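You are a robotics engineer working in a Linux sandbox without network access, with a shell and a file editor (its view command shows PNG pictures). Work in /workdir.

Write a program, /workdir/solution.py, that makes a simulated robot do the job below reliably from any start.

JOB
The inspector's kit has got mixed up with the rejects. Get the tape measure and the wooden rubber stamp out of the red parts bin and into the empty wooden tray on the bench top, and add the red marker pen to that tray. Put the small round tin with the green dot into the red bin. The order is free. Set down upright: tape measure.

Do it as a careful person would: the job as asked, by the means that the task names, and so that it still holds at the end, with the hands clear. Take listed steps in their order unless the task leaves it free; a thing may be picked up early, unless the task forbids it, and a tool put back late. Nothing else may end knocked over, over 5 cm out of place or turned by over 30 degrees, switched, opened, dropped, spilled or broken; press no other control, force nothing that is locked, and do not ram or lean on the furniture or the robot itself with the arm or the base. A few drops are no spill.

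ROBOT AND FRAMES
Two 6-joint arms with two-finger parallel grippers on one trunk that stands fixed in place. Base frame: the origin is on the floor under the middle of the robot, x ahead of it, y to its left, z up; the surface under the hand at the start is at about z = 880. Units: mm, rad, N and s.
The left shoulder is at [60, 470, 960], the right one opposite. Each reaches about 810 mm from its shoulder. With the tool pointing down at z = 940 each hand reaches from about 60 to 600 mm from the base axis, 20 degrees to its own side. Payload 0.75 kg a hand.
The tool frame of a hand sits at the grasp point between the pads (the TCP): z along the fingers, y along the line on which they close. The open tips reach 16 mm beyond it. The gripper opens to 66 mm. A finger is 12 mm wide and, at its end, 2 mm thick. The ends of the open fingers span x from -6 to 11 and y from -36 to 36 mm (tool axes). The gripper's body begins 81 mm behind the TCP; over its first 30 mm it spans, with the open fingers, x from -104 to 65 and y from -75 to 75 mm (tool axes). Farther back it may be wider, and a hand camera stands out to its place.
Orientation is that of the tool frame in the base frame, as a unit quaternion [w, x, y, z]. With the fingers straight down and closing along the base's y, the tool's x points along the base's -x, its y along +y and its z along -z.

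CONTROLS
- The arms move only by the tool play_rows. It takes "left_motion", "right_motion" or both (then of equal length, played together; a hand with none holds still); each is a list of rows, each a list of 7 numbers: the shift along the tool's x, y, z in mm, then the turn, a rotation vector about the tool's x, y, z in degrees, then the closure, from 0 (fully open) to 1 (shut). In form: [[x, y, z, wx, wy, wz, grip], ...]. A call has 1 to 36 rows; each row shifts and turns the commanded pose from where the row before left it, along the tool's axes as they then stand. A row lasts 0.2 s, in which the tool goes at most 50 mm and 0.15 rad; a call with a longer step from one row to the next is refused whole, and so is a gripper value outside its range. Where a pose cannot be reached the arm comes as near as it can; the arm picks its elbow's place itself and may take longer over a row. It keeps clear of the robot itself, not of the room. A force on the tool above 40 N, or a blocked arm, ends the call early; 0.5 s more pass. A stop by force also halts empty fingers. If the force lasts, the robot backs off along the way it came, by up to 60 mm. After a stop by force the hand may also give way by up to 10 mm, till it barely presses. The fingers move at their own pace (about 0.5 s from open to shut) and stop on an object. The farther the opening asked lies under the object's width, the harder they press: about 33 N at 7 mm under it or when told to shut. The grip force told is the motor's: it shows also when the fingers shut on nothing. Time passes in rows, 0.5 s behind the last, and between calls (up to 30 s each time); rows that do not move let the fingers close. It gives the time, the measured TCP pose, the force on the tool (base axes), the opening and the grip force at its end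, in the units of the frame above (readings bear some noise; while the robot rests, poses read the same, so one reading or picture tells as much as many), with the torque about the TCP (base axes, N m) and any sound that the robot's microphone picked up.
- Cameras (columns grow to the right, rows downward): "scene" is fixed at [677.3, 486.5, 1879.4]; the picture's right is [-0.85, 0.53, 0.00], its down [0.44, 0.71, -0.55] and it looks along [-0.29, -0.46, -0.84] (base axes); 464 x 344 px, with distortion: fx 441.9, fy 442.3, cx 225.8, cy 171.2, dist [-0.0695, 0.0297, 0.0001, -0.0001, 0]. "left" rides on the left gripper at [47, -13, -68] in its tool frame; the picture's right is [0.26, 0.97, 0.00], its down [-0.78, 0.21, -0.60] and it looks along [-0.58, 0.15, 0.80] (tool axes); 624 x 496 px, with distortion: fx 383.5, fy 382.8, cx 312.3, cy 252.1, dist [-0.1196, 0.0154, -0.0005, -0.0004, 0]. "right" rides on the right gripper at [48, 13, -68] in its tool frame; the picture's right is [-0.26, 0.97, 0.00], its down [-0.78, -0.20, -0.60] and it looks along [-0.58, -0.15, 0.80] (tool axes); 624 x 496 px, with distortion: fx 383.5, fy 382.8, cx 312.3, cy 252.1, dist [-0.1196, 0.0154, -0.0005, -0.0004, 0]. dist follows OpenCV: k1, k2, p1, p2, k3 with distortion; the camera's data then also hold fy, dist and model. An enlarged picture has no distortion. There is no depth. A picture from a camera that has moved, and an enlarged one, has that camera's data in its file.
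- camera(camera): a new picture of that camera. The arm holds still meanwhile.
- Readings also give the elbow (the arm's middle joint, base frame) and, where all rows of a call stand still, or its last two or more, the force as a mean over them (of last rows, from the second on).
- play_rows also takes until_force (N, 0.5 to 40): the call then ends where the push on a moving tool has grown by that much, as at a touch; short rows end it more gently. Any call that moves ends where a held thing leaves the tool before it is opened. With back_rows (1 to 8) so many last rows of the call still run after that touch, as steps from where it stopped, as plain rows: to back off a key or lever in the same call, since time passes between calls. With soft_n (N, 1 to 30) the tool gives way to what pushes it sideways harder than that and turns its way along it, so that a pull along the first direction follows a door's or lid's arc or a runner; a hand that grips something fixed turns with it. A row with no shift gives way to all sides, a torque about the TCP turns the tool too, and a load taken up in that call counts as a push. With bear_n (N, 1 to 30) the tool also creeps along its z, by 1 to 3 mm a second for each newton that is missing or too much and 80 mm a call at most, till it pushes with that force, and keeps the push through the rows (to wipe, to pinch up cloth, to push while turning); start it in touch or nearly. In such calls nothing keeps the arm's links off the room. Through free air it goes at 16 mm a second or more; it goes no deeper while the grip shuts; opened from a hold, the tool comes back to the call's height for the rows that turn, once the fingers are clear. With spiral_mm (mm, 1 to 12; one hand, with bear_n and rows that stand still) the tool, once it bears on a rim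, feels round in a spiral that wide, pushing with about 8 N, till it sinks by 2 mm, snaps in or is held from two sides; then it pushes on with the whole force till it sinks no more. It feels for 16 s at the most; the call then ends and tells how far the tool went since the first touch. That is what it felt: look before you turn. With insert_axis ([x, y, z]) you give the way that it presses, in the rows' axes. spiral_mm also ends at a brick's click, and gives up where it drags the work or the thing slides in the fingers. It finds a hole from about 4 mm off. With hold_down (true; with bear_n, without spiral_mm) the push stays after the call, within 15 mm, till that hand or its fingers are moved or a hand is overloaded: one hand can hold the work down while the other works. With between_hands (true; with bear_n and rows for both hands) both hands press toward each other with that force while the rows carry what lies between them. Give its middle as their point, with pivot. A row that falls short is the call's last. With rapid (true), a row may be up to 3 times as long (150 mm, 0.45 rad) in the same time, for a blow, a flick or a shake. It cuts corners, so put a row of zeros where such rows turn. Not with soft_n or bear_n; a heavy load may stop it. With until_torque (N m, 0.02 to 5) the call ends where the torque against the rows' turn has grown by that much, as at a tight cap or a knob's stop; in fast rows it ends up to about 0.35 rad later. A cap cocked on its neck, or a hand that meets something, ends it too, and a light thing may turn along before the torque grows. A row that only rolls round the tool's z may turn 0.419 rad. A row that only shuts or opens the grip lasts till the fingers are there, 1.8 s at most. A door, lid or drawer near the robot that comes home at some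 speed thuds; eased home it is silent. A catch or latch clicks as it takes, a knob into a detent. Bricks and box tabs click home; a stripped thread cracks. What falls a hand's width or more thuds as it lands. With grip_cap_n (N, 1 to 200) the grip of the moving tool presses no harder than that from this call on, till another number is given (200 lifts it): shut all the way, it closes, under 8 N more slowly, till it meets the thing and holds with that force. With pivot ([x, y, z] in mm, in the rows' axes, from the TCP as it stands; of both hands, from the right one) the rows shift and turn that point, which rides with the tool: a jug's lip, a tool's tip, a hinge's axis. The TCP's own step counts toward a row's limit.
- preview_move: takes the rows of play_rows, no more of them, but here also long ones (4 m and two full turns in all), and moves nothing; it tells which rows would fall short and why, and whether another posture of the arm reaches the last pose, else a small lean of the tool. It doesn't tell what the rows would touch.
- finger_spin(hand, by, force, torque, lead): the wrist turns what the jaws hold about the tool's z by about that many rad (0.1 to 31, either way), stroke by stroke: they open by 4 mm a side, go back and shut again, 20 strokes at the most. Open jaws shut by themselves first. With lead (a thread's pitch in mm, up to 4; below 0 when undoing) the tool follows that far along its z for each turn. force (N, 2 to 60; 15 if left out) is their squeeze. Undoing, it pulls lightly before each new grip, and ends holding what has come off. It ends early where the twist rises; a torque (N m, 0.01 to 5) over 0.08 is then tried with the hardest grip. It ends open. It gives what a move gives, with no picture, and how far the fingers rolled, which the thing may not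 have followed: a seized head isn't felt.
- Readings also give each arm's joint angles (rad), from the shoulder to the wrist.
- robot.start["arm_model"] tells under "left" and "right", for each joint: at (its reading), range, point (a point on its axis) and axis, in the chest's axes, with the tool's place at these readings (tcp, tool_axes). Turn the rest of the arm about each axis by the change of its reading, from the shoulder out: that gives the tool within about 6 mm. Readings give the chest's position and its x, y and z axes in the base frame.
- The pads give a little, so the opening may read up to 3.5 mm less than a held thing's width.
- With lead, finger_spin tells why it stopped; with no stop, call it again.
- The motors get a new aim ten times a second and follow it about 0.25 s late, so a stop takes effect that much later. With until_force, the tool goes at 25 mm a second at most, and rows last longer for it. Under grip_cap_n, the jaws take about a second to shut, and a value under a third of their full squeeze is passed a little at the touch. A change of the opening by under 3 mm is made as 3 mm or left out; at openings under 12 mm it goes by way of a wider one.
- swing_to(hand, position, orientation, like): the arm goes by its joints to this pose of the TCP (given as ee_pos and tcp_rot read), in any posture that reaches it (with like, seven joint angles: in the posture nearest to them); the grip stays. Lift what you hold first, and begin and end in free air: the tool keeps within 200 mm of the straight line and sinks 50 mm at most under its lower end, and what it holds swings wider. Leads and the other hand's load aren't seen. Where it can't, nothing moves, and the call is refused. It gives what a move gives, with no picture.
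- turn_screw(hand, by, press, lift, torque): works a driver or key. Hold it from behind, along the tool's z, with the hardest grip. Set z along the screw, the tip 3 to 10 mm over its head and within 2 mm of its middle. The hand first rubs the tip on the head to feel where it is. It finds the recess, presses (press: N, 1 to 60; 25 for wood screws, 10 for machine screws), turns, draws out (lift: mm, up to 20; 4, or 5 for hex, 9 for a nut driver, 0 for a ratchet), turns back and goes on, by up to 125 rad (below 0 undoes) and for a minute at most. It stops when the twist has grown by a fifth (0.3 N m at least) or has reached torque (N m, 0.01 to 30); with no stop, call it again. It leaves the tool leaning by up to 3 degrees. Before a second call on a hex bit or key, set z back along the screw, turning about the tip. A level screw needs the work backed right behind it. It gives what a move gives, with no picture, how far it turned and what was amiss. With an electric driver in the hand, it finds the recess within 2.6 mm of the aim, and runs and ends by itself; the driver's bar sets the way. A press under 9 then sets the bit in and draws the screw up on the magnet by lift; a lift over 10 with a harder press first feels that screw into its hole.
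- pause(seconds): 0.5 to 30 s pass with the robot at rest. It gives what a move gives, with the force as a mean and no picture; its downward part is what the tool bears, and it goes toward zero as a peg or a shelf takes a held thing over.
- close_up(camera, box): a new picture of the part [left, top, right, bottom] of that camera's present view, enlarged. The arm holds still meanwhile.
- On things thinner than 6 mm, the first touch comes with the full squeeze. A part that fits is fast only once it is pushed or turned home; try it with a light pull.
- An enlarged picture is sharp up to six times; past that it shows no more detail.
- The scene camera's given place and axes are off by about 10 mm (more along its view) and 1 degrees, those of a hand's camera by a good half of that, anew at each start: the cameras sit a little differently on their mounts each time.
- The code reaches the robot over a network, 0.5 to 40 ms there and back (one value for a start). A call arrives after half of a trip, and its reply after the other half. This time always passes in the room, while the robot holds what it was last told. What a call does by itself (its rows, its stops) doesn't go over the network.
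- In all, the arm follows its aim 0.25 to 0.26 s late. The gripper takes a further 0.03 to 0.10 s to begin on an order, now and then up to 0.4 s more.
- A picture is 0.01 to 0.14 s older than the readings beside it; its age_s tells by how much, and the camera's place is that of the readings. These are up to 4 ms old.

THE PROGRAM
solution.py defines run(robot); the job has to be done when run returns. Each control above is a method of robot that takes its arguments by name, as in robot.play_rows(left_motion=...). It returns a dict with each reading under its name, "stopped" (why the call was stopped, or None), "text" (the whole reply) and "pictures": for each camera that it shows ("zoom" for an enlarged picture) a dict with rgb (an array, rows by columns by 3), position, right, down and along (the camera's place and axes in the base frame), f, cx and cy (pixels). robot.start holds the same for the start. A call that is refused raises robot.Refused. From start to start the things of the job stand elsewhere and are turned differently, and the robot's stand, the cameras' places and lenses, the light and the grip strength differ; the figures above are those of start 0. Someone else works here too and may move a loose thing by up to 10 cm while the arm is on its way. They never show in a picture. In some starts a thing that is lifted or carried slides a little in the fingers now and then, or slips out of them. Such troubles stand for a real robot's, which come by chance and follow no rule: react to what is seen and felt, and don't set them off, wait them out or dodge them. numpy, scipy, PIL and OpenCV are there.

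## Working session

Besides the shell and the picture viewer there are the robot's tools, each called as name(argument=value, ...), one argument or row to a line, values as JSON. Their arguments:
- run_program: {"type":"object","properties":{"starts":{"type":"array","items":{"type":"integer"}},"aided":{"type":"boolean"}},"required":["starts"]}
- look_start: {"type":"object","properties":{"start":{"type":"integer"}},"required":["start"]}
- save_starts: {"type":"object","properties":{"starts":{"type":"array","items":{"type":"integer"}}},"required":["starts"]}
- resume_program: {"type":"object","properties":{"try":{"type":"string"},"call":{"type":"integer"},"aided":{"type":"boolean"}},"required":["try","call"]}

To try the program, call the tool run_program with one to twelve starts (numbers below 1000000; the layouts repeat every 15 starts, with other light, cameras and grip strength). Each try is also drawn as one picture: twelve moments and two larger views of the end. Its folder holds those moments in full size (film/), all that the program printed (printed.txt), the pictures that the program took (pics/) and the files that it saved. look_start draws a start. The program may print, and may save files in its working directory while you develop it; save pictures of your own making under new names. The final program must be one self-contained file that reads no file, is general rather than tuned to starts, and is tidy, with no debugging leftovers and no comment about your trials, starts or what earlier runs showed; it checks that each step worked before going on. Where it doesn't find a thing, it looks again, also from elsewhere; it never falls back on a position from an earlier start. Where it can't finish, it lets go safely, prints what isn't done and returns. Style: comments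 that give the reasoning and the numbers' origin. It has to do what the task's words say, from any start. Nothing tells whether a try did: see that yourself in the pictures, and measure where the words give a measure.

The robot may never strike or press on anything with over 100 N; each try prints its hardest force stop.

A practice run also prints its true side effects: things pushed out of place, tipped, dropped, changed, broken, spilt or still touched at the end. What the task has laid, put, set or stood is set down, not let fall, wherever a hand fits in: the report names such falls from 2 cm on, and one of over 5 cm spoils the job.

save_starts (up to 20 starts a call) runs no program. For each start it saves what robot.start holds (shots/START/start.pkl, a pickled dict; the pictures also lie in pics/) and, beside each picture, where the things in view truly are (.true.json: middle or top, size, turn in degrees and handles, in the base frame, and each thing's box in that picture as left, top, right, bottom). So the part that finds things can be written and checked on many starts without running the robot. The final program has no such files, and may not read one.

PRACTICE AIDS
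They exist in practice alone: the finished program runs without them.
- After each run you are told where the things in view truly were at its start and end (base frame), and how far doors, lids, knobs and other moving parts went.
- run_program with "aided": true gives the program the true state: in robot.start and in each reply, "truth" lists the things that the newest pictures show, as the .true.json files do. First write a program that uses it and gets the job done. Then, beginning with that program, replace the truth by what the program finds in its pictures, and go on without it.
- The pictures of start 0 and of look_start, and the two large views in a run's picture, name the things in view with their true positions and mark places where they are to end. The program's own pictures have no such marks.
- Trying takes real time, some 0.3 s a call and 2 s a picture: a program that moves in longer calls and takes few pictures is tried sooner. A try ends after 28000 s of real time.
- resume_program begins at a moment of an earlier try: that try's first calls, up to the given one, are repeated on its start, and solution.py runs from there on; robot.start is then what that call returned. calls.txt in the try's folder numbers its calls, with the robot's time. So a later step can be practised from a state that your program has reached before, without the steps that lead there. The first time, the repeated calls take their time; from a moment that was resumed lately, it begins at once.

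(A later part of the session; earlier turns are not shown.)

run_program(
  starts=[236,243,244,245,246,247,248,249],
  aided=true,
)

```text
start 236: the program ran to its end; ended at 413 s after 234 calls; force stops 5, the hardest at 40 N; side effects: none; picture: runs/037_start236/film.png
truly, at the start (base frame, mm): tape measure middle [380.0, 70.0, 917.0], turned -90.0 degrees; wooden tray top [351.0, -192.0, 884.0], turned 146.0 degrees; rubber stamp middle [465.0, 70.0, 923.0], turned -90.0 degrees; marker pen middle [457.0, -427.0, 889.0], turned 97.0 degrees; green-dot desiccant tin middle [446.0, 283.0, 887.0], turned -27.0 degrees; reject bin top [420.0, 70.0, 884.0], turned -90.0 degrees; empty wooden tray middle [351.0, -192.0, 893.0], turned 146.0 degrees; bench scale tare button middle [561.0, 370.0, 944.0], slid to -0.0 (shut 0.0, open 2.0); reject bin middle [420.0, 70.0, 942.0], turned -90.0 degrees; metal frame middle [700.0, -300.0, 1045.0], turned -90.0 degrees; brass cartridge middle [592.0, -300.0, 897.0], turned 3.0 degrees; brass cartridge middle [614.0, -300.0, 897.0], turned 3.0 degrees; left bench drawer middle [399.0, 450.0, 752.0], slid to 0.0 (shut 0.0, open 360.0)
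truly, at the end (base frame, mm): tape measure middle [363.0, -132.0, 922.0], turned -124.0 degrees; wooden tray top [351.0, -192.0, 884.0], turned 146.0 degrees; rubber stamp middle [308.0, -199.0, 928.0], turned -125.0 degrees; marker pen middle [375.0, -201.0, 898.0], turned 56.0 degrees; green-dot desiccant tin middle [398.0, 94.0, 891.0], turned -8.0 degrees; reject bin top [414.0, 71.0, 884.0], turned -90.0 degrees; bench scale tare button middle [561.0, 370.0, 944.0], slid to -0.0 (shut 0.0, open 2.0); empty wooden tray middle [351.0, -192.0, 893.0], turned 146.0 degrees; brass cartridge middle [592.0, -300.0, 897.0], turned 3.0 degrees; brass cartridge middle [592.0, -560.0, 893.0], turned 3.0 degrees; brass cartridge middle [614.0, -560.0, 893.0], turned 3.0 degrees; right bench drawer middle [399.0, -450.0, 752.0], slid to 0.0 (shut 0.0, open 360.0); left bench drawer middle [399.0, 450.0, 752.0], slid to 0.0 (shut 0.0, open 360.0); metal frame middle [700.0, -300.0, 1045.0], turned -90.0 degrees; brass cartridge middle [614.0, -300.0, 897.0], turned 3.0 degrees; brass cartridge middle [635.0, -300.0, 897.0], turned 3.0 degrees
truly, parts that move: bench scale tare button slides from 0 (shut) to 2 (open) mm: -0 at the start, -0 to -0 on the way, -0 at the end; left bench drawer slides from 0 (shut) to 360 (open) mm: 0 at the start, 0 to 0 on the way, 0 at the end; right bench drawer slides from 0 (shut) to 360 (open) mm: 0 at the start, 0 to 0 on the way, 0 at the end; can lid turns from 0 (shut) to 103 (open) degrees: 103 at the start, 103 to 103 on the way, 103 at the end
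the tin slipped out of the fingers

start 243: the program ran to its end; ended at 408 s after 232 calls; force stops 10, the hardest at 40 N; side effects: none; picture: runs/037_start243/film.png
truly, at the start (base frame, mm): tape measure middle [380.0, 70.0, 917.0], turned -90.0 degrees; wooden tray top [420.0, -130.0, 884.0], turned -90.0 degrees; rubber stamp middle [465.0, 70.0, 923.0], turned -90.0 degrees; marker pen middle [496.0, -314.0, 889.0], turned -75.0 degrees; green-dot desiccant tin middle [304.0, 302.0, 887.0], turned -58.0 degrees; empty wooden tray middle [420.0, -130.0, 893.0], turned -90.0 degrees; reject bin middle [420.0, 70.0, 942.0], turned -90.0 degrees; bench scale tare button middle [562.0, 370.0, 944.0], slid to -0.0 (shut 0.0, open 2.0); left bench drawer middle [399.0, 450.0, 752.0], slid to 0.0 (shut 0.0, open 360.0)
truly, at the end (base frame, mm): tape measure middle [410.0, -113.0, 922.0], turned -14.0 degrees; wooden tray top [420.0, -130.0, 884.0], turned -90.0 degrees; rubber stamp middle [341.0, -114.0, 928.0], turned -125.0 degrees; marker pen middle [430.0, -155.0, 898.0], turned 0.0 degrees; green-dot desiccant tin middle [414.0, 52.0, 891.0], turned -43.0 degrees; reject bin top [419.0, 71.0, 884.0], turned -90.0 degrees; bench scale tare button middle [562.0, 370.0, 944.0], slid to -0.0 (shut 0.0, open 2.0); brass cartridge middle [592.0, -300.0, 897.0], turned 3.0 degrees; brass cartridge middle [592.0, -560.0, 893.0], turned 3.0 degrees; brass cartridge middle [613.0, -560.0, 893.0], turned 3.0 degrees; right bench drawer middle [399.0, -450.0, 752.0], slid to 0.0 (shut 0.0, open 360.0); metal frame middle [700.0, -300.0, 1045.0], turned -90.0 degrees; left bench drawer middle [399.0, 450.0, 752.0], slid to 0.0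 (shut 0.0, open 360.0); brass cartridge middle [614.0, -300.0, 897.0], turned 3.0 degrees; brass cartridge middle [635.0, -300.0, 897.0], turned 3.0 degrees; brass cartridge middle [635.0, -560.0, 893.0], turned 3.0 degrees
truly, parts that move: bench scale tare button slides from 0 (shut) to 2 (open) mm: -0 at the start, -0 to -0 on the way, -0 at the end; left bench drawer slides from 0 (shut) to 360 (open) mm: 0 at the start, 0 to 0 on the way, 0 at the end; right bench drawer slides from 0 (shut) to 360 (open) mm: 0 at the start, 0 to 0 on the way, 0 at the end

start 244: the program ran to its end; ended at 856 s after 417 calls; force stops 0; side effects: none; picture: runs/037_start244/film.png
truly, at the start (base frame, mm): tape measure middle [380.0, 70.0, 917.0], turned -90.0 degrees; wooden tray top [409.0, -111.0, 884.0], turned 99.0 degrees; rubber stamp middle [465.0, 70.0, 923.0], turned -90.0 degrees; marker pen middle [432.0, -421.0, 889.0], turned 138.0 degrees; green-dot desiccant tin middle [342.0, 317.0, 887.0], turned 131.0 degrees; empty wooden tray middle [409.0, -111.0, 893.0], turned 99.0 degrees; bench scale tare button middle [561.0, 370.0, 944.0], slid to -0.0 (shut 0.0, open 2.0); reject bin middle [420.0, 70.0, 942.0], turned -90.0 degrees; left bench drawer middle [399.0, 450.0, 752.0], slid to 0.0 (shut 0.0, open 360.0)
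truly, at the end (base frame, mm): tape measure middle [342.0, -90.0, 922.0], turned 174.0 degrees; wooden tray top [409.0, -111.0, 884.0], turned 99.0 degrees; rubber stamp middle [415.0, -88.0, 928.0], turned 174.0 degrees; marker pen middle [419.0, -131.0, 898.0], turned -170.0 degrees; green-dot desiccant tin middle [416.0, 54.0, 891.0], turned 16.0 degrees; reject bin top [420.0, 70.0, 884.0], turned -90.0 degrees; bench scale tare button middle [561.0, 370.0, 944.0], slid to -0.0 (shut 0.0, open 2.0); brass cartridge middle [592.0, -300.0, 897.0], turned 3.0 degrees; brass cartridge middle [592.0, -560.0, 893.0], turned 3.0 degrees; brass cartridge middle [614.0, -560.0, 893.0], turned 3.0 degrees; left bench drawer middle [399.0, 450.0, 752.0], slid to 0.0 (shut 0.0, open 360.0); right bench drawer middle [399.0, -450.0, 752.0], slid to 0.0 (shut 0.0, open 360.0); metal frame middle [700.0, -300.0, 1045.0], turned -90.0 degrees; brass cartridge middle [614.0, -300.0, 897.0], turned 3.0 degrees; brass cartridge middle [635.0, -300.0, 897.0], turned 3.0 degrees; brass cartridge middle [635.0, -560.0, 893.0], turned 3.0 degrees
truly, parts that move: bench scale tare button slides from 0 (shut) to 2 (open) mm: -0 at the start, -0 to -0 on the way, -0 at the end; left bench drawer slides from 0 (shut) to 360 (open) mm: 0 at the start, 0 to 0 on the way, 0 at the end; right bench drawer slides from 0 (shut) to 360 (open) mm: 0 at the start, 0 to 0 on the way, 0 at the end
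the marker pen is not where it was
the tape measure slipped out of the fingers
the tape measure lies otherwise than planned for
the tape measure slipped out of the fingers
the tape measure slipped out of the fingers
the tape measure slipped out of the fingers
the tape measure slipped out of the fingers
the tin slipped out of the fingers

start 245: the program ran to its end; ended at 288 s after 154 calls; force stops 0; side effects: none; picture: runs/037_start245/film.png
truly, at the start (base frame, mm): tape measure middle [430.0, 120.0, 917.0], turned -90.0 degrees; wooden tray top [418.0, -54.0, 884.0], turned 95.0 degrees; rubber stamp middle [515.0, 120.0, 923.0], turned -90.0 degrees; marker pen middle [497.0, -292.0, 889.0], turned -57.0 degrees; green-dot desiccant tin middle [374.0, 389.0, 887.0], turned -42.0 degrees; reject bin middle [470.0, 120.0, 942.0], turned -90.0 degrees; empty wooden tray middle [418.0, -54.0, 893.0], turned 95.0 degrees; brass cartridge middle [642.0, -510.0, 893.0], turned 3.0 degrees; right bench drawer middle [449.0, -400.0, 752.0], slid to 0.0 (shut 0.0, open 360.0)
truly, at the end (base frame, mm): tape measure middle [347.0, -28.0, 922.0], turned -175.0 degrees; wooden tray top [418.0, -54.0, 884.0], turned 95.0 degrees; rubber stamp middle [431.0, -25.0, 928.0], turned -175.0 degrees; marker pen middle [406.0, -81.0, 898.0], turned 6.0 degrees; green-dot desiccant tin middle [491.0, 97.0, 891.0], turned -88.0 degrees; reject bin top [470.0, 120.0, 884.0], turned -90.0 degrees; bench scale tare button middle [611.0, 420.0, 944.0], slid to -0.0 (shut 0.0, open 2.0); brass cartridge middle [642.0, -510.0, 893.0], turned 3.0 degrees; right bench drawer middle [449.0, -400.0, 752.0], slid to 0.0 (shut 0.0, open 360.0); reject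 bin middle [470.0, 120.0, 942.0], turned -90.0 degrees; left bench drawer middle [449.0, 500.0, 752.0], slid to 0.0 (shut 0.0, open 360.0); brass cartridge middle [664.0, -510.0, 893.0], turned 3.0 degrees; brass cartridge middle [642.0, -250.0, 897.0], turned 3.0 degrees; brass cartridge middle [685.0, -510.0, 893.0], turned 3.0 degrees
truly, parts that move: right bench drawer slides from 0 (shut) to 360 (open) mm: 0 at the start, 0 to 0 on the way, 0 at the end; bench scale tare button slides from 0 (shut) to 2 (open) mm: -0 at the start, -0 to -0 on the way, -0 at the end; left bench drawer slides from 0 (shut) to 360 (open) mm: 0 at the start, 0 to 0 on the way, 0 at the end
the tin lies otherwise than planned for
the tin lies otherwise than planned for

start 246: the program ran to its end; ended at 340 s after 182 calls; force stops 2, the hardest at 40 N; side effects: none; picture: runs/037_start246/film.png
truly, at the start (base frame, mm): tape measure middle [380.0, 70.0, 917.0], turned -90.0 degrees; wooden tray top [357.0, -126.0, 884.0], turned 77.0 degrees; rubber stamp middle [465.0, 70.0, 923.0], turned -90.0 degrees; marker pen middle [413.0, -321.0, 889.0], turned 81.0 degrees; green-dot desiccant tin middle [378.0, 352.0, 887.0], turned -130.0 degrees; reject bin top [420.0, 70.0, 884.0], turned -90.0 degrees; bench scale tare button middle [561.0, 370.0, 944.0], slid to -0.0 (shut 0.0, open 2.0); brass cartridge middle [592.0, -560.0, 893.0], turned 3.0 degrees; brass cartridge middle [614.0, -560.0, 893.0], turned 3.0 degrees; left bench drawer middle [399.0, 450.0, 752.0], slid to 0.0 (shut 0.0, open 360.0); right bench drawer middle [399.0, -450.0, 752.0], slid to 0.0 (shut 0.0, open 360.0); brass cartridge middle [592.0, -300.0, 897.0],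 turned 3.0 degrees; metal frame middle [700.0, -300.0, 1045.0], turned -90.0 degrees; lot card middle [600.0, 640.0, 881.0], turned -90.0 degrees; brass cartridge middle [635.0, -560.0, 893.0], turned 3.0 degrees; empty wooden tray middle [357.0, -126.0, 893.0], turned 77.0 degrees
truly, at the end (base frame, mm): tape measure middle [369.0, -113.0, 922.0], turned -13.0 degrees; wooden tray top [358.0, -125.0, 884.0], turned 77.0 degrees; rubber stamp middle [284.0, -90.0, 928.0], turned -134.0 degrees; marker pen middle [367.0, -152.0, 899.0], turned 166.0 degrees; green-dot desiccant tin middle [416.0, 53.0, 891.0], turned 125.0 degrees; reject bin top [419.0, 71.0, 884.0], turned -90.0 degrees; bench scale tare button middle [561.0, 370.0, 944.0], slid to -0.0 (shut 0.0, open 2.0); brass cartridge middle [592.0, -560.0, 893.0], turned 3.0 degrees; brass cartridge middle [592.0, -300.0, 897.0], turned 3.0 degrees; brass cartridge middle [614.0, -560.0, 893.0], turned 3.0 degrees; right bench drawer middle [399.0, -450.0, 752.0], slid to 0.0 (shut 0.0, open 360.0); left bench drawer middle [399.0, 450.0, 752.0], slid to 0.0 (shut 0.0, open 360.0); metal frame middle [700.0, -300.0, 1045.0], turned -90.0 degrees; brass cartridge middle [614.0, -300.0, 897.0], turned 3.0 degrees; brass cartridge middle [635.0, -560.0, 893.0], turned 3.0 degrees; empty wooden tray middle [358.0, -125.0, 893.0], turned 77.0 degrees
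truly, parts that move: bench scale tare button slides from 0 (shut) to 2 (open) mm: -0 at the start, -0 to -0 on the way, -0 at the end; left bench drawer slides from 0 (shut) to 360 (open) mm: 0 at the start, 0 to 0 on the way, 0 at the end; right bench drawer slides from 0 (shut) to 360 (open) mm: 0 at the start, 0 to 0 on the way, 0 at the end
the marker pen is not where it was

start 247: the program ran to its end; ended at 298 s after 159 calls; force stops 0; side effects: none; picture: runs/037_start247/film.png
truly, at the start (base frame, mm): tape measure middle [380.0, 170.0, 917.0], turned -90.0 degrees; wooden tray top [420.0, -30.0, 884.0], turned -90.0 degrees; rubber stamp middle [465.0, 170.0, 923.0], turned -90.0 degrees; marker pen middle [364.0, -209.0, 889.0], turned -143.0 degrees; green-dot desiccant tin middle [350.0, 334.0, 887.0], turned 89.0 degrees; reject bin top [420.0, 170.0, 884.0], turned -90.0 degrees; reject bin middle [420.0, 170.0, 942.0], turned -90.0 degrees; brass cartridge middle [592.0, -460.0, 893.0], turned 3.0 degrees; empty wooden tray middle [420.0, -30.0, 893.0], turned -90.0 degrees; brass cartridge middle [614.0, -460.0, 893.0], turned 3.0 degrees; brass cartridge middle [635.0, -460.0, 893.0], turned 3.0 degrees; brass cartridge middle [657.0, -460.0, 893.0], turned 3.0 degrees; brass cartridge middle [614.0, -660.0, 893.0], turned 3.0 degrees; brass cartridge middle [592.0, -660.0, 893.0], turned 3.0 degrees
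truly, at the end (base frame, mm): tape measure middle [351.0, -8.0, 922.0], turned -179.0 degrees; wooden tray top [420.0, -37.0, 884.0], turned -90.0 degrees; rubber stamp middle [434.0, -4.0, 928.0], turned -159.0 degrees; marker pen middle [412.0, -47.0, 899.0], turned 180.0 degrees; green-dot desiccant tin middle [374.0, 144.0, 891.0], turned 133.0 degrees; reject bin top [414.0, 170.0, 884.0], turned -90.0 degrees; bench scale tare button middle [561.0, 470.0, 944.0], slid to -0.0 (shut 0.0, open 2.0); reject bin middle [414.0, 170.0, 942.0], turned -90.0 degrees; brass cartridge middle [592.0, -460.0, 893.0], turned 3.0 degrees; brass cartridge middle [614.0, -460.0, 893.0], turned 3.0 degrees; brass cartridge middle [635.0, -460.0, 893.0], turned 3.0 degrees; right bench drawer middle [399.0, -350.0, 752.0], slid to 0.0 (shut 0.0, open 360.0); left bench drawer middle [399.0, 550.0, 752.0], slid to 0.0 (shut 0.0, open 360.0); brass cartridge middle [657.0, -460.0, 893.0], turned 3.0 degrees; brass cartridge middle [592.0, -200.0, 897.0], turned 3.0 degrees; lot 2208 steel can middle [696.0, 310.0, 971.0], turned 90.0 degrees
truly, parts that move: left bench drawer slides from 0 (shut) to 360 (open) mm: 0 at the start, 0 to 0 on the way, 0 at the end; bench scale tare button slides from 0 (shut) to 2 (open) mm: -0 at the start, -0 to -0 on the way, -0 at the end; right bench drawer slides from 0 (shut) to 360 (open) mm: 0 at the start, 0 to 0 on the way, 0 at the end
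the marker pen is not where it was
the marker pen is not where it was

start 248: the program ran to its end; ended at 369 s after 206 calls; force stops 0; side effects: none; picture: runs/037_start248/film.png
truly, at the start (base frame, mm): tape measure middle [380.0, 120.0, 917.0], turned -90.0 degrees; wooden tray top [420.0, -80.0, 884.0], turned -90.0 degrees; rubber stamp middle [465.0, 120.0, 923.0], turned -90.0 degrees; marker pen middle [473.0, -350.0, 889.0], turned -158.0 degrees; green-dot desiccant tin middle [472.0, 265.0, 887.0], turned -83.0 degrees; reject bin top [420.0, 120.0, 884.0], turned -90.0 degrees; reject bin middle [420.0, 120.0, 942.0], turned -90.0 degrees; empty wooden tray middle [420.0, -80.0, 893.0], turned -90.0 degrees
truly, at the end (base frame, mm): tape measure middle [429.0, -54.0, 922.0], turned 1.0 degrees; wooden tray top [420.0, -80.0, 884.0], turned -90.0 degrees; rubber stamp middle [344.0, -37.0, 928.0], turned -179.0 degrees; marker pen middle [415.0, -102.0, 898.0], turned -180.0 degrees; green-dot desiccant tin middle [403.0, 154.0, 891.0], turned 22.0 degrees; reject bin top [420.0, 120.0, 884.0], turned -90.0 degrees; bench scale tare button middle [561.0, 420.0, 944.0], slid to -0.0 (shut 0.0, open 2.0); brass cartridge middle [592.0, -510.0, 893.0], turned 3.0 degrees; reject bin middle [420.0, 120.0, 942.0], turned -90.0 degrees; brass cartridge middle [614.0, -510.0, 893.0], turned 3.0 degrees; right bench drawer middle [399.0, -400.0, 752.0], slid to 0.0 (shut 0.0, open 360.0); left bench drawer middle [399.0, 500.0, 752.0], slid to 0.0 (shut 0.0, open 360.0); brass cartridge middle [635.0, -510.0, 893.0], turned 3.0 degrees; brass cartridge middle [592.0, -250.0, 897.0], turned 3.0 degrees; brass cartridge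 middle [657.0, -510.0, 893.0], turned 3.0 degrees; metal frame middle [700.0, -250.0, 1045.0], turned -90.0 degrees
truly, parts that move: right bench drawer slides from 0 (shut) to 360 (open) mm: 0 at the start, 0 to 0 on the way, 0 at the end; bench scale tare button slides from 0 (shut) to 2 (open) mm: -0 at the start, -0 to -0 on the way, -0 at the end; left bench drawer slides from 0 (shut) to 360 (open) mm: 0 at the start, 0 to 0 on the way, 0 at the end; can lid turns from 0 (shut) to 103 (open) degrees: 103 at the start, 103 to 103 on the way, 103 at the end
the marker pen is not between the fingers
the marker pen is not where it was

start 249: the program ran to its end; ended at 322 s after 185 calls; force stops 15, the hardest at 40 N; side effects: none; picture: runs/037_start249/film.png
truly, at the start (base frame, mm): tape measure middle [380.0, 120.0, 917.0], turned -90.0 degrees; wooden tray top [420.0, -80.0, 884.0], turned -90.0 degrees; rubber stamp middle [465.0, 120.0, 923.0], turned -90.0 degrees; marker pen middle [355.0, -263.0, 889.0], turned -64.0 degrees; green-dot desiccant tin middle [315.0, 301.0, 887.0], turned -176.0 degrees; reject bin middle [420.0, 120.0, 942.0], turned -90.0 degrees; empty wooden tray middle [420.0, -80.0, 893.0], turned -90.0 degrees
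truly, at the end (base frame, mm): tape measure middle [425.0, -51.0, 922.0], turned -15.0 degrees; wooden tray top [420.0, -80.0, 884.0], turned -90.0 degrees; rubber stamp middle [346.0, -35.0, 928.0], turned -179.0 degrees; marker pen middle [417.0, -103.0, 898.0], turned 0.0 degrees; green-dot desiccant tin middle [416.0, 143.0, 891.0], turned -138.0 degrees; reject bin top [420.0, 120.0, 884.0], turned -90.0 degrees; bench scale tare button middle [561.0, 420.0, 944.0], slid to -0.0 (shut 0.0, open 2.0); brass cartridge middle [592.0, -510.0, 893.0], turned 3.0 degrees; brass cartridge middle [614.0, -510.0, 893.0], turned 3.0 degrees; reject bin middle [420.0, 120.0, 942.0], turned -90.0 degrees; right bench drawer middle [399.0, -400.0, 752.0], slid to 0.0 (shut 0.0, open 360.0); left bench drawer middle [399.0, 500.0, 752.0], slid to 0.0 (shut 0.0, open 360.0); brass cartridge middle [635.0, -510.0, 893.0], turned 3.0 degrees; brass cartridge middle [592.0, -250.0, 897.0], turned 3.0 degrees; brass cartridge middle [657.0, -510.0, 893.0], turned 3.0 degrees; metal frame middle [700.0, -250.0, 1045.0], turned -90.0 degrees
truly, parts that move: right bench drawer slides from 0 (shut) to 360 (open) mm: 0 at the start, 0 to 0 on the way, 0 at the end; bench scale tare button slides from 0 (shut) to 2 (open) mm: -0 at the start, -0 to -0 on the way, -0 at the end; left bench drawer slides from 0 (shut) to 360 (open) mm: 0 at the start, 0 to 0 on the way, 0 at the end
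```

```bash
cd /workdir; ls; ls runs | tail -5; grep "===\|SETBACK\|TRUTH tape" runs/037_start244/trace.txt | cut -c1-220 | head -80
```

```text
__pycache__
dev
ds
mk.sh
pics
runs
shots
solution.py
solution_019.py
src
src_v1
src_v2
src_v3
src_v4
src_v5
src_v6
start0
viz
037_start245
037_start246
037_start247
037_start248
037_start249
[1]    TRUTH tape [380.0, 70.0, 917.0] -90.0 1 884.0
[17] === PICK pen right cost 1 z8 spot [ 422.8 -137.7  889. ]
[21] SETBACK home_in the marker pen is not where it was
[24] === PICK pen right cost 1 z8 spot [ 422.8 -137.7  889. ]
[35] === PUT right
[50] === PICK tape left cost 1 z35 spot [391.3 215.7 880. ]
[63]    TRUTH tape [381.0, 70.0, 917.0] -90.0 0 884.0
[64]    TRUTH tape [380.0, 71.0, 933.0] -90.0 1 899.0 | held-model [-0.  5.  1.] tilt 1 gap 31.8
[64] === PUT left
[65]    TRUTH tape [380.0, 71.0, 1080.0] -90.0 2 1045.0 | held-model [-0.  5.  1.] tilt 1 gap 31.8
[66]    TRUTH tape [386.0, 218.0, 1086.0] -89.0 1 1052.0 | held-model [-3.  5.  1.] tilt 1 gap 31.8
[67]    TRUTH tape [390.0, 222.0, 965.0] -89.0 1 931.0 | held-model [-3.  5.  1.] tilt 0 gap 31.8
[68]    TRUTH tape [388.0, 219.0, 963.0] -89.0 1 929.0 | held-model [-3.  5.  1.] tilt 0 gap 31.8
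[70]    TRUTH tape [388.0, 219.0, 942.0] -89.0 1 909.0 | held-model [-3.  5.  0.] tilt 0 gap 31.8
[71]    TRUTH tape [388.0, 219.0, 938.0] -89.0 1 904.0 | held-model [-3.  5.  1.] tilt 0 gap 31.8
[72]    TRUTH tape [388.0, 219.0, 934.0] -89.0 1 900.0 | held-model [-3.  5.  1.] tilt 0 gap 31.8
[73]    TRUTH tape [388.0, 220.0, 930.0] -89.0 1 896.0 | held-model [-3.  6.  1.] tilt 0 gap 31.8
[74]    TRUTH tape [389.0, 219.0, 926.0] -89.0 1 892.0 | held-model [-3.  5.  1.] tilt 0 gap 31.8
[75]    TRUTH tape [389.0, 219.0, 922.0] -89.0 1 888.0 | held-model [-3.  5.  1.] tilt 0 gap 31.8
[76]    TRUTH tape [389.0, 219.0, 918.0] -89.0 1 884.0 | held-model [-3.  5.  1.] tilt 0 gap 31.8
[77]    TRUTH tape [389.0, 219.0, 914.0] -89.0 1 880.0 | held-model [-3.  5.  1.] tilt 0 gap 31.8
[78]    TRUTH tape [389.0, 219.0, 913.0] -89.0 1 880.0 | held-model [-3.  5.  1.] tilt 0 gap 31.8
[79]    TRUTH tape [390.0, 218.0, 913.0] -89.0 1 880.0 | held-model [-3.  5.  1.] tilt 1 gap 31.8
[80]    TRUTH tape [390.0, 218.0, 913.0] -89.0 0 880.0 | held-model [-3.  5.  1.] tilt 1 gap 31.8
[81]    TRUTH tape [390.0, 218.0, 913.0] -89.0 1 880.0
[84] === PICK stamp left cost 36 z58 spot [415.7 -91.9 889. ]
[97] === PUT left
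[116] === PICK tape left cost 11 z35 spot [343.8 -95.  889. ]
[125]    TRUTH tape [392.0, 218.0, 913.0] -88.0 0 880.0
[126]    TRUTH tape [390.0, 219.0, 933.0] -88.0 0 899.0 | held-model [-7.  4.  1.] tilt 1 gap 31.8
[126] === PUT left
[127]    TRUTH tape [440.0, 226.0, 896.0] -94.0 90 880.0 | held-model [  44.   11. -116.] tilt 0 gap 0.0
[127] SETBACK reach the tape measure slipped out of the fingers
[133] === PICK tape left cost 11 z35 spot [343.5 -95.1 889. ]
[136] SETBACK home_in the tape measure lies otherwise than planned for
[136] === PICK tape left cost 2 z29 spot [385.  229.9 897.5]
[144]    TRUTH tape [441.0, 226.0, 896.0] -94.0 90 880.0
[145]    TRUTH tape [440.0, 228.0, 896.0] -94.0 90 880.0
[147]    TRUTH tape [440.0, 230.0, 896.0] -94.0 90 880.0
[148]    TRUTH tape [439.0, 232.0, 916.0] -94.0 90 900.0 | held-model [-8.  5. -2.] tilt 90 gap 65.2
[148] === PUT left
[149]    TRUTH tape [440.0, 231.0, 1004.0] -94.0 90 988.0 | held-model [-7.  4. -1.] tilt 90 gap 65.2
[150]    TRUTH tape [346.0, 235.0, 1006.0] 90.0 90 989.0 | held-model [-6.  5. -1.] tilt 90 gap 65.2
[151]    TRUTH tape [346.0, 236.0, 946.0] 90.0 90 930.0 | held-model [-6.  4. -1.] tilt 90 gap 65.2
[153]    TRUTH tape [347.0, 235.0, 925.0] 90.0 90 908.0 | held-model [-5.  4. -1.] tilt 90 gap 65.2
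[154]    TRUTH tape [347.0, 235.0, 921.0] 90.0 90 904.0 | held-model [-5.  4. -1.] tilt 90 gap 65.2
[155]    TRUTH tape [347.0, 235.0, 916.0] 90.0 89 900.0 | held-model [-5.  4. -2.] tilt 90 gap 65.2
[156]    TRUTH tape [347.0, 235.0, 912.0] 90.0 90 896.0 | held-model [-5.  4. -2.] tilt 90 gap 65.2
[157]    TRUTH tape [347.0, 235.0, 908.0] 90.0 89 892.0 | held-model [-5.  4. -2.] tilt 90 gap 65.2
[158]    TRUTH tape [347.0, 235.0, 904.0] 90.0 90 888.0 | held-model [-5.  4. -2.] tilt 90 gap 65.2
[159]    TRUTH tape [347.0, 235.0, 900.0] 90.0 90 884.0 | held-model [-6.  5. -1.] tilt 90 gap 65.2
[160]    TRUTH tape [347.0, 235.0, 896.0] 90.0 90 880.0 | held-model [-6.  5. -2.] tilt 90 gap 65.2
[161]    TRUTH tape [348.0, 235.0, 896.0] 90.0 90 880.0 | held-model [-6.  5. -1.] tilt 90 gap 65.2
[163]    TRUTH tape [349.0, 234.0, 896.0] 90.0 90 880.0 | held-model [-5.  4. -1.] tilt 90 gap 65.2
[164]    TRUTH tape [348.0, 234.0, 896.0] 90.0 90 880.0
[165]    TRUTH tape [349.0, 234.0, 896.0] 90.0 90 880.0
[168] === PICK tape left cost 6 z50 spot [381.8 231.1 880. ]
[176]    TRUTH tape [349.0, 235.0, 896.0] 90.0 90 880.0
[178]    TRUTH tape [350.0, 236.0, 896.0] 90.0 90 880.0
[179]    TRUTH tape [359.0, 234.0, 896.0] 109.0 90 880.0 | held-model [  6.   3. -25.] tilt 90 gap 0.0
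[179] SETBACK reach the tape measure slipped out of the fingers
[185] === PICK tape left cost 1 z29 spot [384.6 230.5 897.5]
[192]    TRUTH tape [360.0, 233.0, 896.0] 110.0 90 880.0
[194]    TRUTH tape [361.0, 232.0, 896.0] 110.0 90 880.0
[195]    TRUTH tape [361.0, 232.0, 917.0] 110.0 90 901.0 | held-model [-5.  2. -0.] tilt 89 gap 63.5
[195] === PUT left
[196]    TRUTH tape [361.0, 232.0, 945.0] 111.0 90 929.0 | held-model [-5.  2.  0.] tilt 90 gap 63.5
[197]    TRUTH tape [347.0, 232.0, 947.0] 92.0 91 931.0 | held-model [-5.  2.  0.] tilt 90 gap 63.5
[199]    TRUTH tape [345.0, 232.0, 928.0] 92.0 91 911.0 | held-model [-6.  1. -0.] tilt 90 gap 63.5
[200]    TRUTH tape [345.0, 232.0, 924.0] 92.0 91 907.0 | held-model [-5.  1. -0.] tilt 90 gap 63.5
[201]    TRUTH tape [345.0, 232.0, 920.0] 92.0 91 903.0 | held-model [-5.  1. -0.] tilt 90 gap 63.5
[202]    TRUTH tape [345.0, 233.0, 916.0] 92.0 91 899.0 | held-model [-6.  2. -0.] tilt 90 gap 63.5
[203]    TRUTH tape [345.0, 232.0, 912.0] 92.0 91 895.0 | held-model [-6.  2. -0.] tilt 90 gap 63.5
[204]    TRUTH tape [345.0, 232.0, 908.0] 92.0 91 892.0 | held-model [-5.  1. -1.] tilt 90 gap 63.5
[205]    TRUTH tape [345.0, 232.0, 905.0] 92.0 91 888.0 | held-model [-6.  1.  0.] tilt 90 gap 63.5
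[206]    TRUTH tape [345.0, 232.0, 901.0] 92.0 91 884.0 | held-model [-6.  1.  0.] tilt 90 gap 63.5
[207]    TRUTH tape [346.0, 232.0, 897.0] 92.0 91 880.0 | held-model [-5.  2.  0.] tilt 90 gap 63.5
[208]    TRUTH tape [346.0, 232.0, 896.0] 92.0 90 880.0 | held-model [-6.  2.  0.] tilt 91 gap 63.2
[209]    TRUTH tape [347.0, 231.0, 896.0] 92.0 90 880.0 | held-model [-6.  1.  1.] tilt 91 gap 63.0
[215] === PICK tape left cost 14 z50 spot [366.  215.6 880. ]
```

```bash
cd /workdir; grep "===\|SETBACK" runs/037_start244/trace.txt | cut -c1-200; echo; grep "TRUTH tape" runs/037_start244/trace.txt | tail -3; cat runs/037_start244/printed.txt | tail -20; wc -l src/*; cat src/70_job.py
```

```text
[17] === PICK pen right cost 1 z8 spot [ 422.8 -137.7  889. ]
[21] SETBACK home_in the marker pen is not where it was
[24] === PICK pen right cost 1 z8 spot [ 422.8 -137.7  889. ]
[35] === PUT right
[50] === PICK tape left cost 1 z35 spot [391.3 215.7 880. ]
[64] === PUT left
[84] === PICK stamp left cost 36 z58 spot [415.7 -91.9 889. ]
[97] === PUT left
[116] === PICK tape left cost 11 z35 spot [343.8 -95.  889. ]
[126] === PUT left
[127] SETBACK reach the tape measure slipped out of the fingers
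[133] === PICK tape left cost 11 z35 spot [343.5 -95.1 889. ]
[136] SETBACK home_in the tape measure lies otherwise than planned for
[136] === PICK tape left cost 2 z29 spot [385.  229.9 897.5]
[148] === PUT left
[168] === PICK tape left cost 6 z50 spot [381.8 231.1 880. ]
[179] SETBACK reach the tape measure slipped out of the fingers
[185] === PICK tape left cost 1 z29 spot [384.6 230.5 897.5]
[195] === PUT left
[215] === PICK tape left cost 14 z50 spot [366.  215.6 880. ]
[226] SETBACK reach the tape measure slipped out of the fingers
[232] === PICK tape left cost 1 z29 spot [384.9 230.5 897.5]
[247] === PUT left
[266] === PICK tape left cost 18 z50 spot [320.8 231.6 880. ]
[279] SETBACK reach the tape measure slipped out of the fingers
[285] === PICK tape left cost 1 z29 spot [384.2 230.9 897.5]
[297] === PUT left
[317] === PICK tape left cost 24 z50 spot [364.9 231.  880. ]
[327] === PUT left
[329] SETBACK reach the tape measure slipped out of the fingers
[335] === PICK tape left cost 19 z35 spot [342.9 -94.3 889. ]
[346] === PUT left
[363] === PICK tin left cost 4 z7 spot [418.1  49.6 884. ]
[375] === PUT left
[376] SETBACK reach the tin slipped out of the fingers
[382] === PICK tin left cost 7 z7 spot [418.5  49.9 884. ]
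[392] === PUT left
[415] === END

[357]    TRUTH tape [341.0, -89.0, 923.0] 174.0 0 889.0 | held-model [-2.  5. -3.] tilt 0 gap 31.8
[358]    TRUTH tape [342.0, -90.0, 923.0] 174.0 0 889.0 | held-model [-2.  4. -3.] tilt 1 gap 31.8
[360]    TRUTH tape [342.0, -90.0, 922.0] 174.0 1 889.0
the marker pen is not where it was
the tape measure slipped out of the fingers
the tape measure lies otherwise than planned for
the tape measure slipped out of the fingers
the tape measure slipped out of the fingers
the tape measure slipped out of the fingers
the tape measure slipped out of the fingers
the tin slipped out of the fingers
  136 src/10_head.py
  203 src/20_models.py
  213 src/30_view.py
  159 src/35_find.py
  304 src/40_world.py
  329 src/50_plan.py
  176 src/60_arm.py
  265 src/70_job.py
 1785 total
# --------------------------------------------------------------------------------------- job

def outlook(x, y, z, degrees, lean=0.0):
    return pointing_down((x, y, z), np.radians(degrees), np.radians(lean))


def outlook_over(frame, degrees=0):
    """The hand and its pose that bring a place into the open upper part of the picture."""
    place = frame[:3, 3] + about(2, np.radians(degrees)) @ [-80, 20 * np.sign(frame[1, 3]), 0]
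    x, y = np.clip(place[:2], [260, -480], [420, 480])
    return nearer_hand(frame), outlook(x, y, 1135, degrees)


# Each hand waits before its own shoulder and looks across the bench, above all but the frame.
PARKED = {"left": outlook(320, 430, 1150, -75), "right": outlook(320, -450, 1150, 75)}
TRIES = 12  # grasps for one thing; a fruitless search for it or for a way to grasp it counts as 3


class Job:
    def __init__(self, robot):
        self.robot, self.world = robot, World(robot.start["pictures"])
        self.arms = {hand: Arm(robot, self.world, hand) for hand in HANDS}
        self.tries = Counter()

    # Looking

    def park(self, hand):
        if distance(self.arms[hand].tool, PARKED[hand]) > 60:
            self.arms[hand].travel(PARKED[hand])

    def go(self, hand, goal, within=None):
        """Takes a hand somewhere, once the other one is out of its way."""
        self.park("right" if hand == "left" else "left")
        self.arms[hand].travel(goal, within)

    def look(self, hand):
        """Updates all things from the hand's view, those that are known first."""
        view, held = self.arms[hand].look(), [arm.carrying.name for arm in self.arms.values()
                                              if arm.carrying]
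        for name in sorted(GOALS, key=lambda name: name not in self.world.poses):
            if name not in held and not self.unknown(LANDMARKS):
                self.world.sight(view, name)

    def look_from(self, hand, tool):
        self.go(hand, tool)
        self.look(hand)

    def outlooks(self, names):
        """Places to look from: over where the things were last, across the bench, down into the
        containers, and then over the rest of the bench."""
        lost = self.world.lost
        yield from [outlook_over(lost[name]) for name in names if name in lost]
        yield from PARKED.items()
        for name in LANDMARKS:
            if name in self.world.poses:
                yield outlook_over(self.world.poses[name])
        for x, y, degrees in ((330, 300, 0), (400, 300, 90), (400, 150, -90), (400, 100, 90)):
            yield "left", outlook(x, y, 1140, degrees, -10)
            yield "right", outlook(x, -y, 1140, -degrees, -10)

    def unknown(self, names):
        return [name for name in names if name not in self.world.poses]

    def survey(self, names, least=0):
        """Looks from one place after another until these things are known."""
        for count, (hand, tool) in enumerate(self.outlooks(self.unknown(names))):
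            if count >= least and not self.unknown(names):
                break
            self.look_from(hand, tool)

    def is_home(self, name):
        frame, goal = self.world.poses.get(name), GOALS[name]
        return (frame is not None and goal in self.world.poses
                and self.world.share_inside(name, frame, goal) > 0.97
                and (name != "tape" or frame[2, 2] > 0.9))

    # Handling

    def home_in(self, move):
        """Brings the hand over the thing, guided by pictures."""
        name, arm, world, grip = move.name, self.arms[move.hand], self.world, move.grip
        planned, entry = world.poses[name], run_up(name, grip, move.grasp)
        world.tried.append(planned @ move.grasp)
        if not grip.opening:  # for a drag; shut fingers fit into corners where open ones do not
            arm.set_opening(0)
        self.go(move.hand, raised(planned @ entry, HOVER), within=3)
        for _ in range(3):
            if not world.sight(arm.look(), name) or self.unknown(LANDMARKS):
                world.lose(name)
                raise Setback(f"the {LABELS[name]} is not where it was")
            frame = world.poses[name]
            if (distance(frame, planned) > 20 or angle_between(frame, planned) > 0.35
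                    or Planner(world, name).grasp_room(frame, grip, move.grasp[None]) < LEAST_ROOM):
                raise Setback(f"the {LABELS[name]} lies otherwise than planned for")
            hover = within_reach(move.hand, raised(frame @ entry, HOVER))
            if distance(arm.tool, hover) < 5 and angle_between(arm.tool, hover) < 0.08:
                break
            arm.move(hover, 10, within=3)
        arm.set_opening(grip.opening)
        arm.reach(shaft(move.hand, raised(frame @ entry, 14), HOVER - 14, 8)[::-1], 2, tries=3)

    def drag(self, move):
        """Slides the thing below the hand to its spot."""
        arm = self.arms[move.hand]
        start, end = (frame @ move.grasp for frame in (self.world.poses[move.name], self.spot()))
        arm.follow(shaft(move.hand, start, 14, 4)[::-1] + path_between(move.hand, start, end, 5),
                   touching=True)
        self.world.lose(move.name)
        arm.lift(45)  # the fingers are to open above the bin's walls
        arm.withdraw()

    def pick(self, move):
        """Shuts the fingers on the thing below the hand, and lifts it."""
        name, arm, world, grip = move.name, self.arms[move.hand], self.world, move.grip
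        for grasp in [run_up(name, grip, move.grasp), move.grasp][0 if grip.run_up else 1:]:
            # Friction alone leaves the hand up to 6 mm short.
            arm.move(world.poses[name] @ grasp, 4, within=2, tries=2, blocked=8)
        if world.sight(arm.look(), name) and distance(arm.tool, world.poses[name] @ move.grasp) > 8:
            raise Setback(f"the {LABELS[name]} is not between the fingers")
        arm.set_opening(0)
        world.lose(name)
        if abs(arm.gap - grip.width) > 6:
            raise Setback(f"the fingers missed the {LABELS[name]}")
        arm.carrying = move
        world.unsettled.add(name)
        arm.lift(25)

    def check_spot(self, move):
        """Keeps the spot for a load if it is still free and in reach, or else aims at the best
        other one: in the thing's container, or failing that on the bench."""
        planner, spot = Planner(self.world, move.name), self.spot()
        for spots in (lambda: (spot[None], np.zeros(1)), lambda: planner.container_spots(spot),
                      lambda: planner.bench_spots(spot, [move.hand])):
            best = planner.best_set_down(move.hand, spot, move.grip, move.grasp[None], np.zeros(1),
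                                         *spots())
            if best[0] < np.inf:
                self.aim_at(move.name, best[2])
                return

    def put(self, hand):
        """Carries the load to its spot, checks the spot by a picture, and sets the load down."""
        arm = self.arms[hand]
        move = arm.carrying

        def above_spot():
            return raised(self.spot() @ move.grasp, SLIDES[move.name] + RUN_IN)

        self.go(hand, above_spot(), within=4)
        for _ in range(3):
            self.look(hand)
            self.survey(LANDMARKS)
            self.check_spot(move)
            hover = within_reach(hand, above_spot())
            if distance(arm.tool, hover) < 10 and angle_between(arm.tool, hover) < 0.15:
                break
            self.go(hand, above_spot(), within=4)
        self.release(arm, self.spot())
        self.look(hand)

    def aim_at(self, name, spot):
        """Notes a spot relative to a container, whose pose is corrected with every picture."""
        self.ground = self.world.container_of(name, spot) or "bin"
        self.local_spot = inv(self.world.last_poses[self.ground]) @ spot

    def spot(self):
        return self.world.last_poses[self.ground] @ self.local_spot

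    def release(self, arm, spot):
        """Sets the load down on a spot below it, and draws the fingers up clear of it."""
        move = arm.carrying
        arm.touch_down(spot @ move.grasp, SLIDES[move.name])
        self.world.settle(move.name, spot)
        self.world.unsettled.discard(move.name)
        arm.carrying = None
        arm.set_opening(release_gap(move.grip))
        if move.grip.run_up:
            arm.move(arm.tool @ inv(move.grasp) @ run_up(move.name, move.grip, move.grasp), 4)
        arm.withdraw()

    def free_hands(self):
        """Ends with both hands open and clear. A load is set down, never let fall."""
        for hand, arm in self.arms.items():
            if arm.carrying:
                self.put(hand)
            elif arm.opening < FULL_GAP:
                arm.set_opening(max(arm.opening, min(arm.gap + 16, FULL_GAP)))
                arm.withdraw()

    # The whole

    def pending(self, names):
        """A thing that fell into its container still has to be taken up and set down properly."""
        return [name for name in names if self.tries[name] < TRIES
                and (name in self.world.unsettled or not self.is_home(name))]

    def next_move(self):
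        """What to do next; None if nothing is left that can be done."""
        for stage in STAGES:
            while True:
                names = self.pending(stage)
                if not names:
                    break
                self.survey([*LANDMARKS, *names])
                self.survey(LANDMARKS)  # one may have been lost from sight on the way
                if self.unknown(LANDMARKS):
                    return None
                names = self.pending(names)
                known = [name for name in names if name in self.world.poses]
                move = "tape" in known and rescue_move(self.world) or next_move(self.world, known)
                if move:
                    return move
                for name in names:
                    self.tries[name] += 3
                    if name in self.world.poses:  # it may lie otherwise than it seemed
                        degrees = (0, 90, -90)[self.tries[name] // 3 % 3]
                        self.look_from(*outlook_over(self.world.poses[name], degrees))
        return None

    def work(self):
        surveyed = inspected = False
        for _ in range(5 * TRIES):
            try:
                if not surveyed:  # four views from different sides calibrate both arms
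                    self.survey([*LANDMARKS, *GOALS], least=4)
                    surveyed = True
                self.free_hands()
                move = self.next_move()
                if move:
                    inspected = False
                    self.tries[move.name] += 1
                    self.aim_at(move.name, move.spot)
                    self.home_in(move)
                    if move.grip.width:
                        self.pick(move)
                        self.put(move.hand)
                    else:
                        self.drag(move)
                elif inspected or self.unknown(LANDMARKS):
                    break
                else:
                    for name in LANDMARKS:
                        self.look_from(*outlook_over(self.world.last_poses[name]))
                    inspected = True
            except (Setback, self.robot.Refused) as setback:
                print(setback)

    def wind_up(self):
        """Puts down what is still held right where it is, and draws both hands back."""
        for hand, arm in self.arms.items():
            try:
                if arm.carrying:
                    held = arm.tool @ inv(arm.carrying.grasp)
                    self.release(arm, self.world.resting(arm.carrying.name, held))
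                self.park(hand)
            except (Setback, self.robot.Refused) as setback:
                print(setback)


def run(robot):
    job = Job(robot)
    job.work()
    job.wind_up()
    for name, goal in GOALS.items():
        if not job.is_home(name):
            print(f"Not done: the {LABELS[name]} was not seen in its place in the {goal}.")
```

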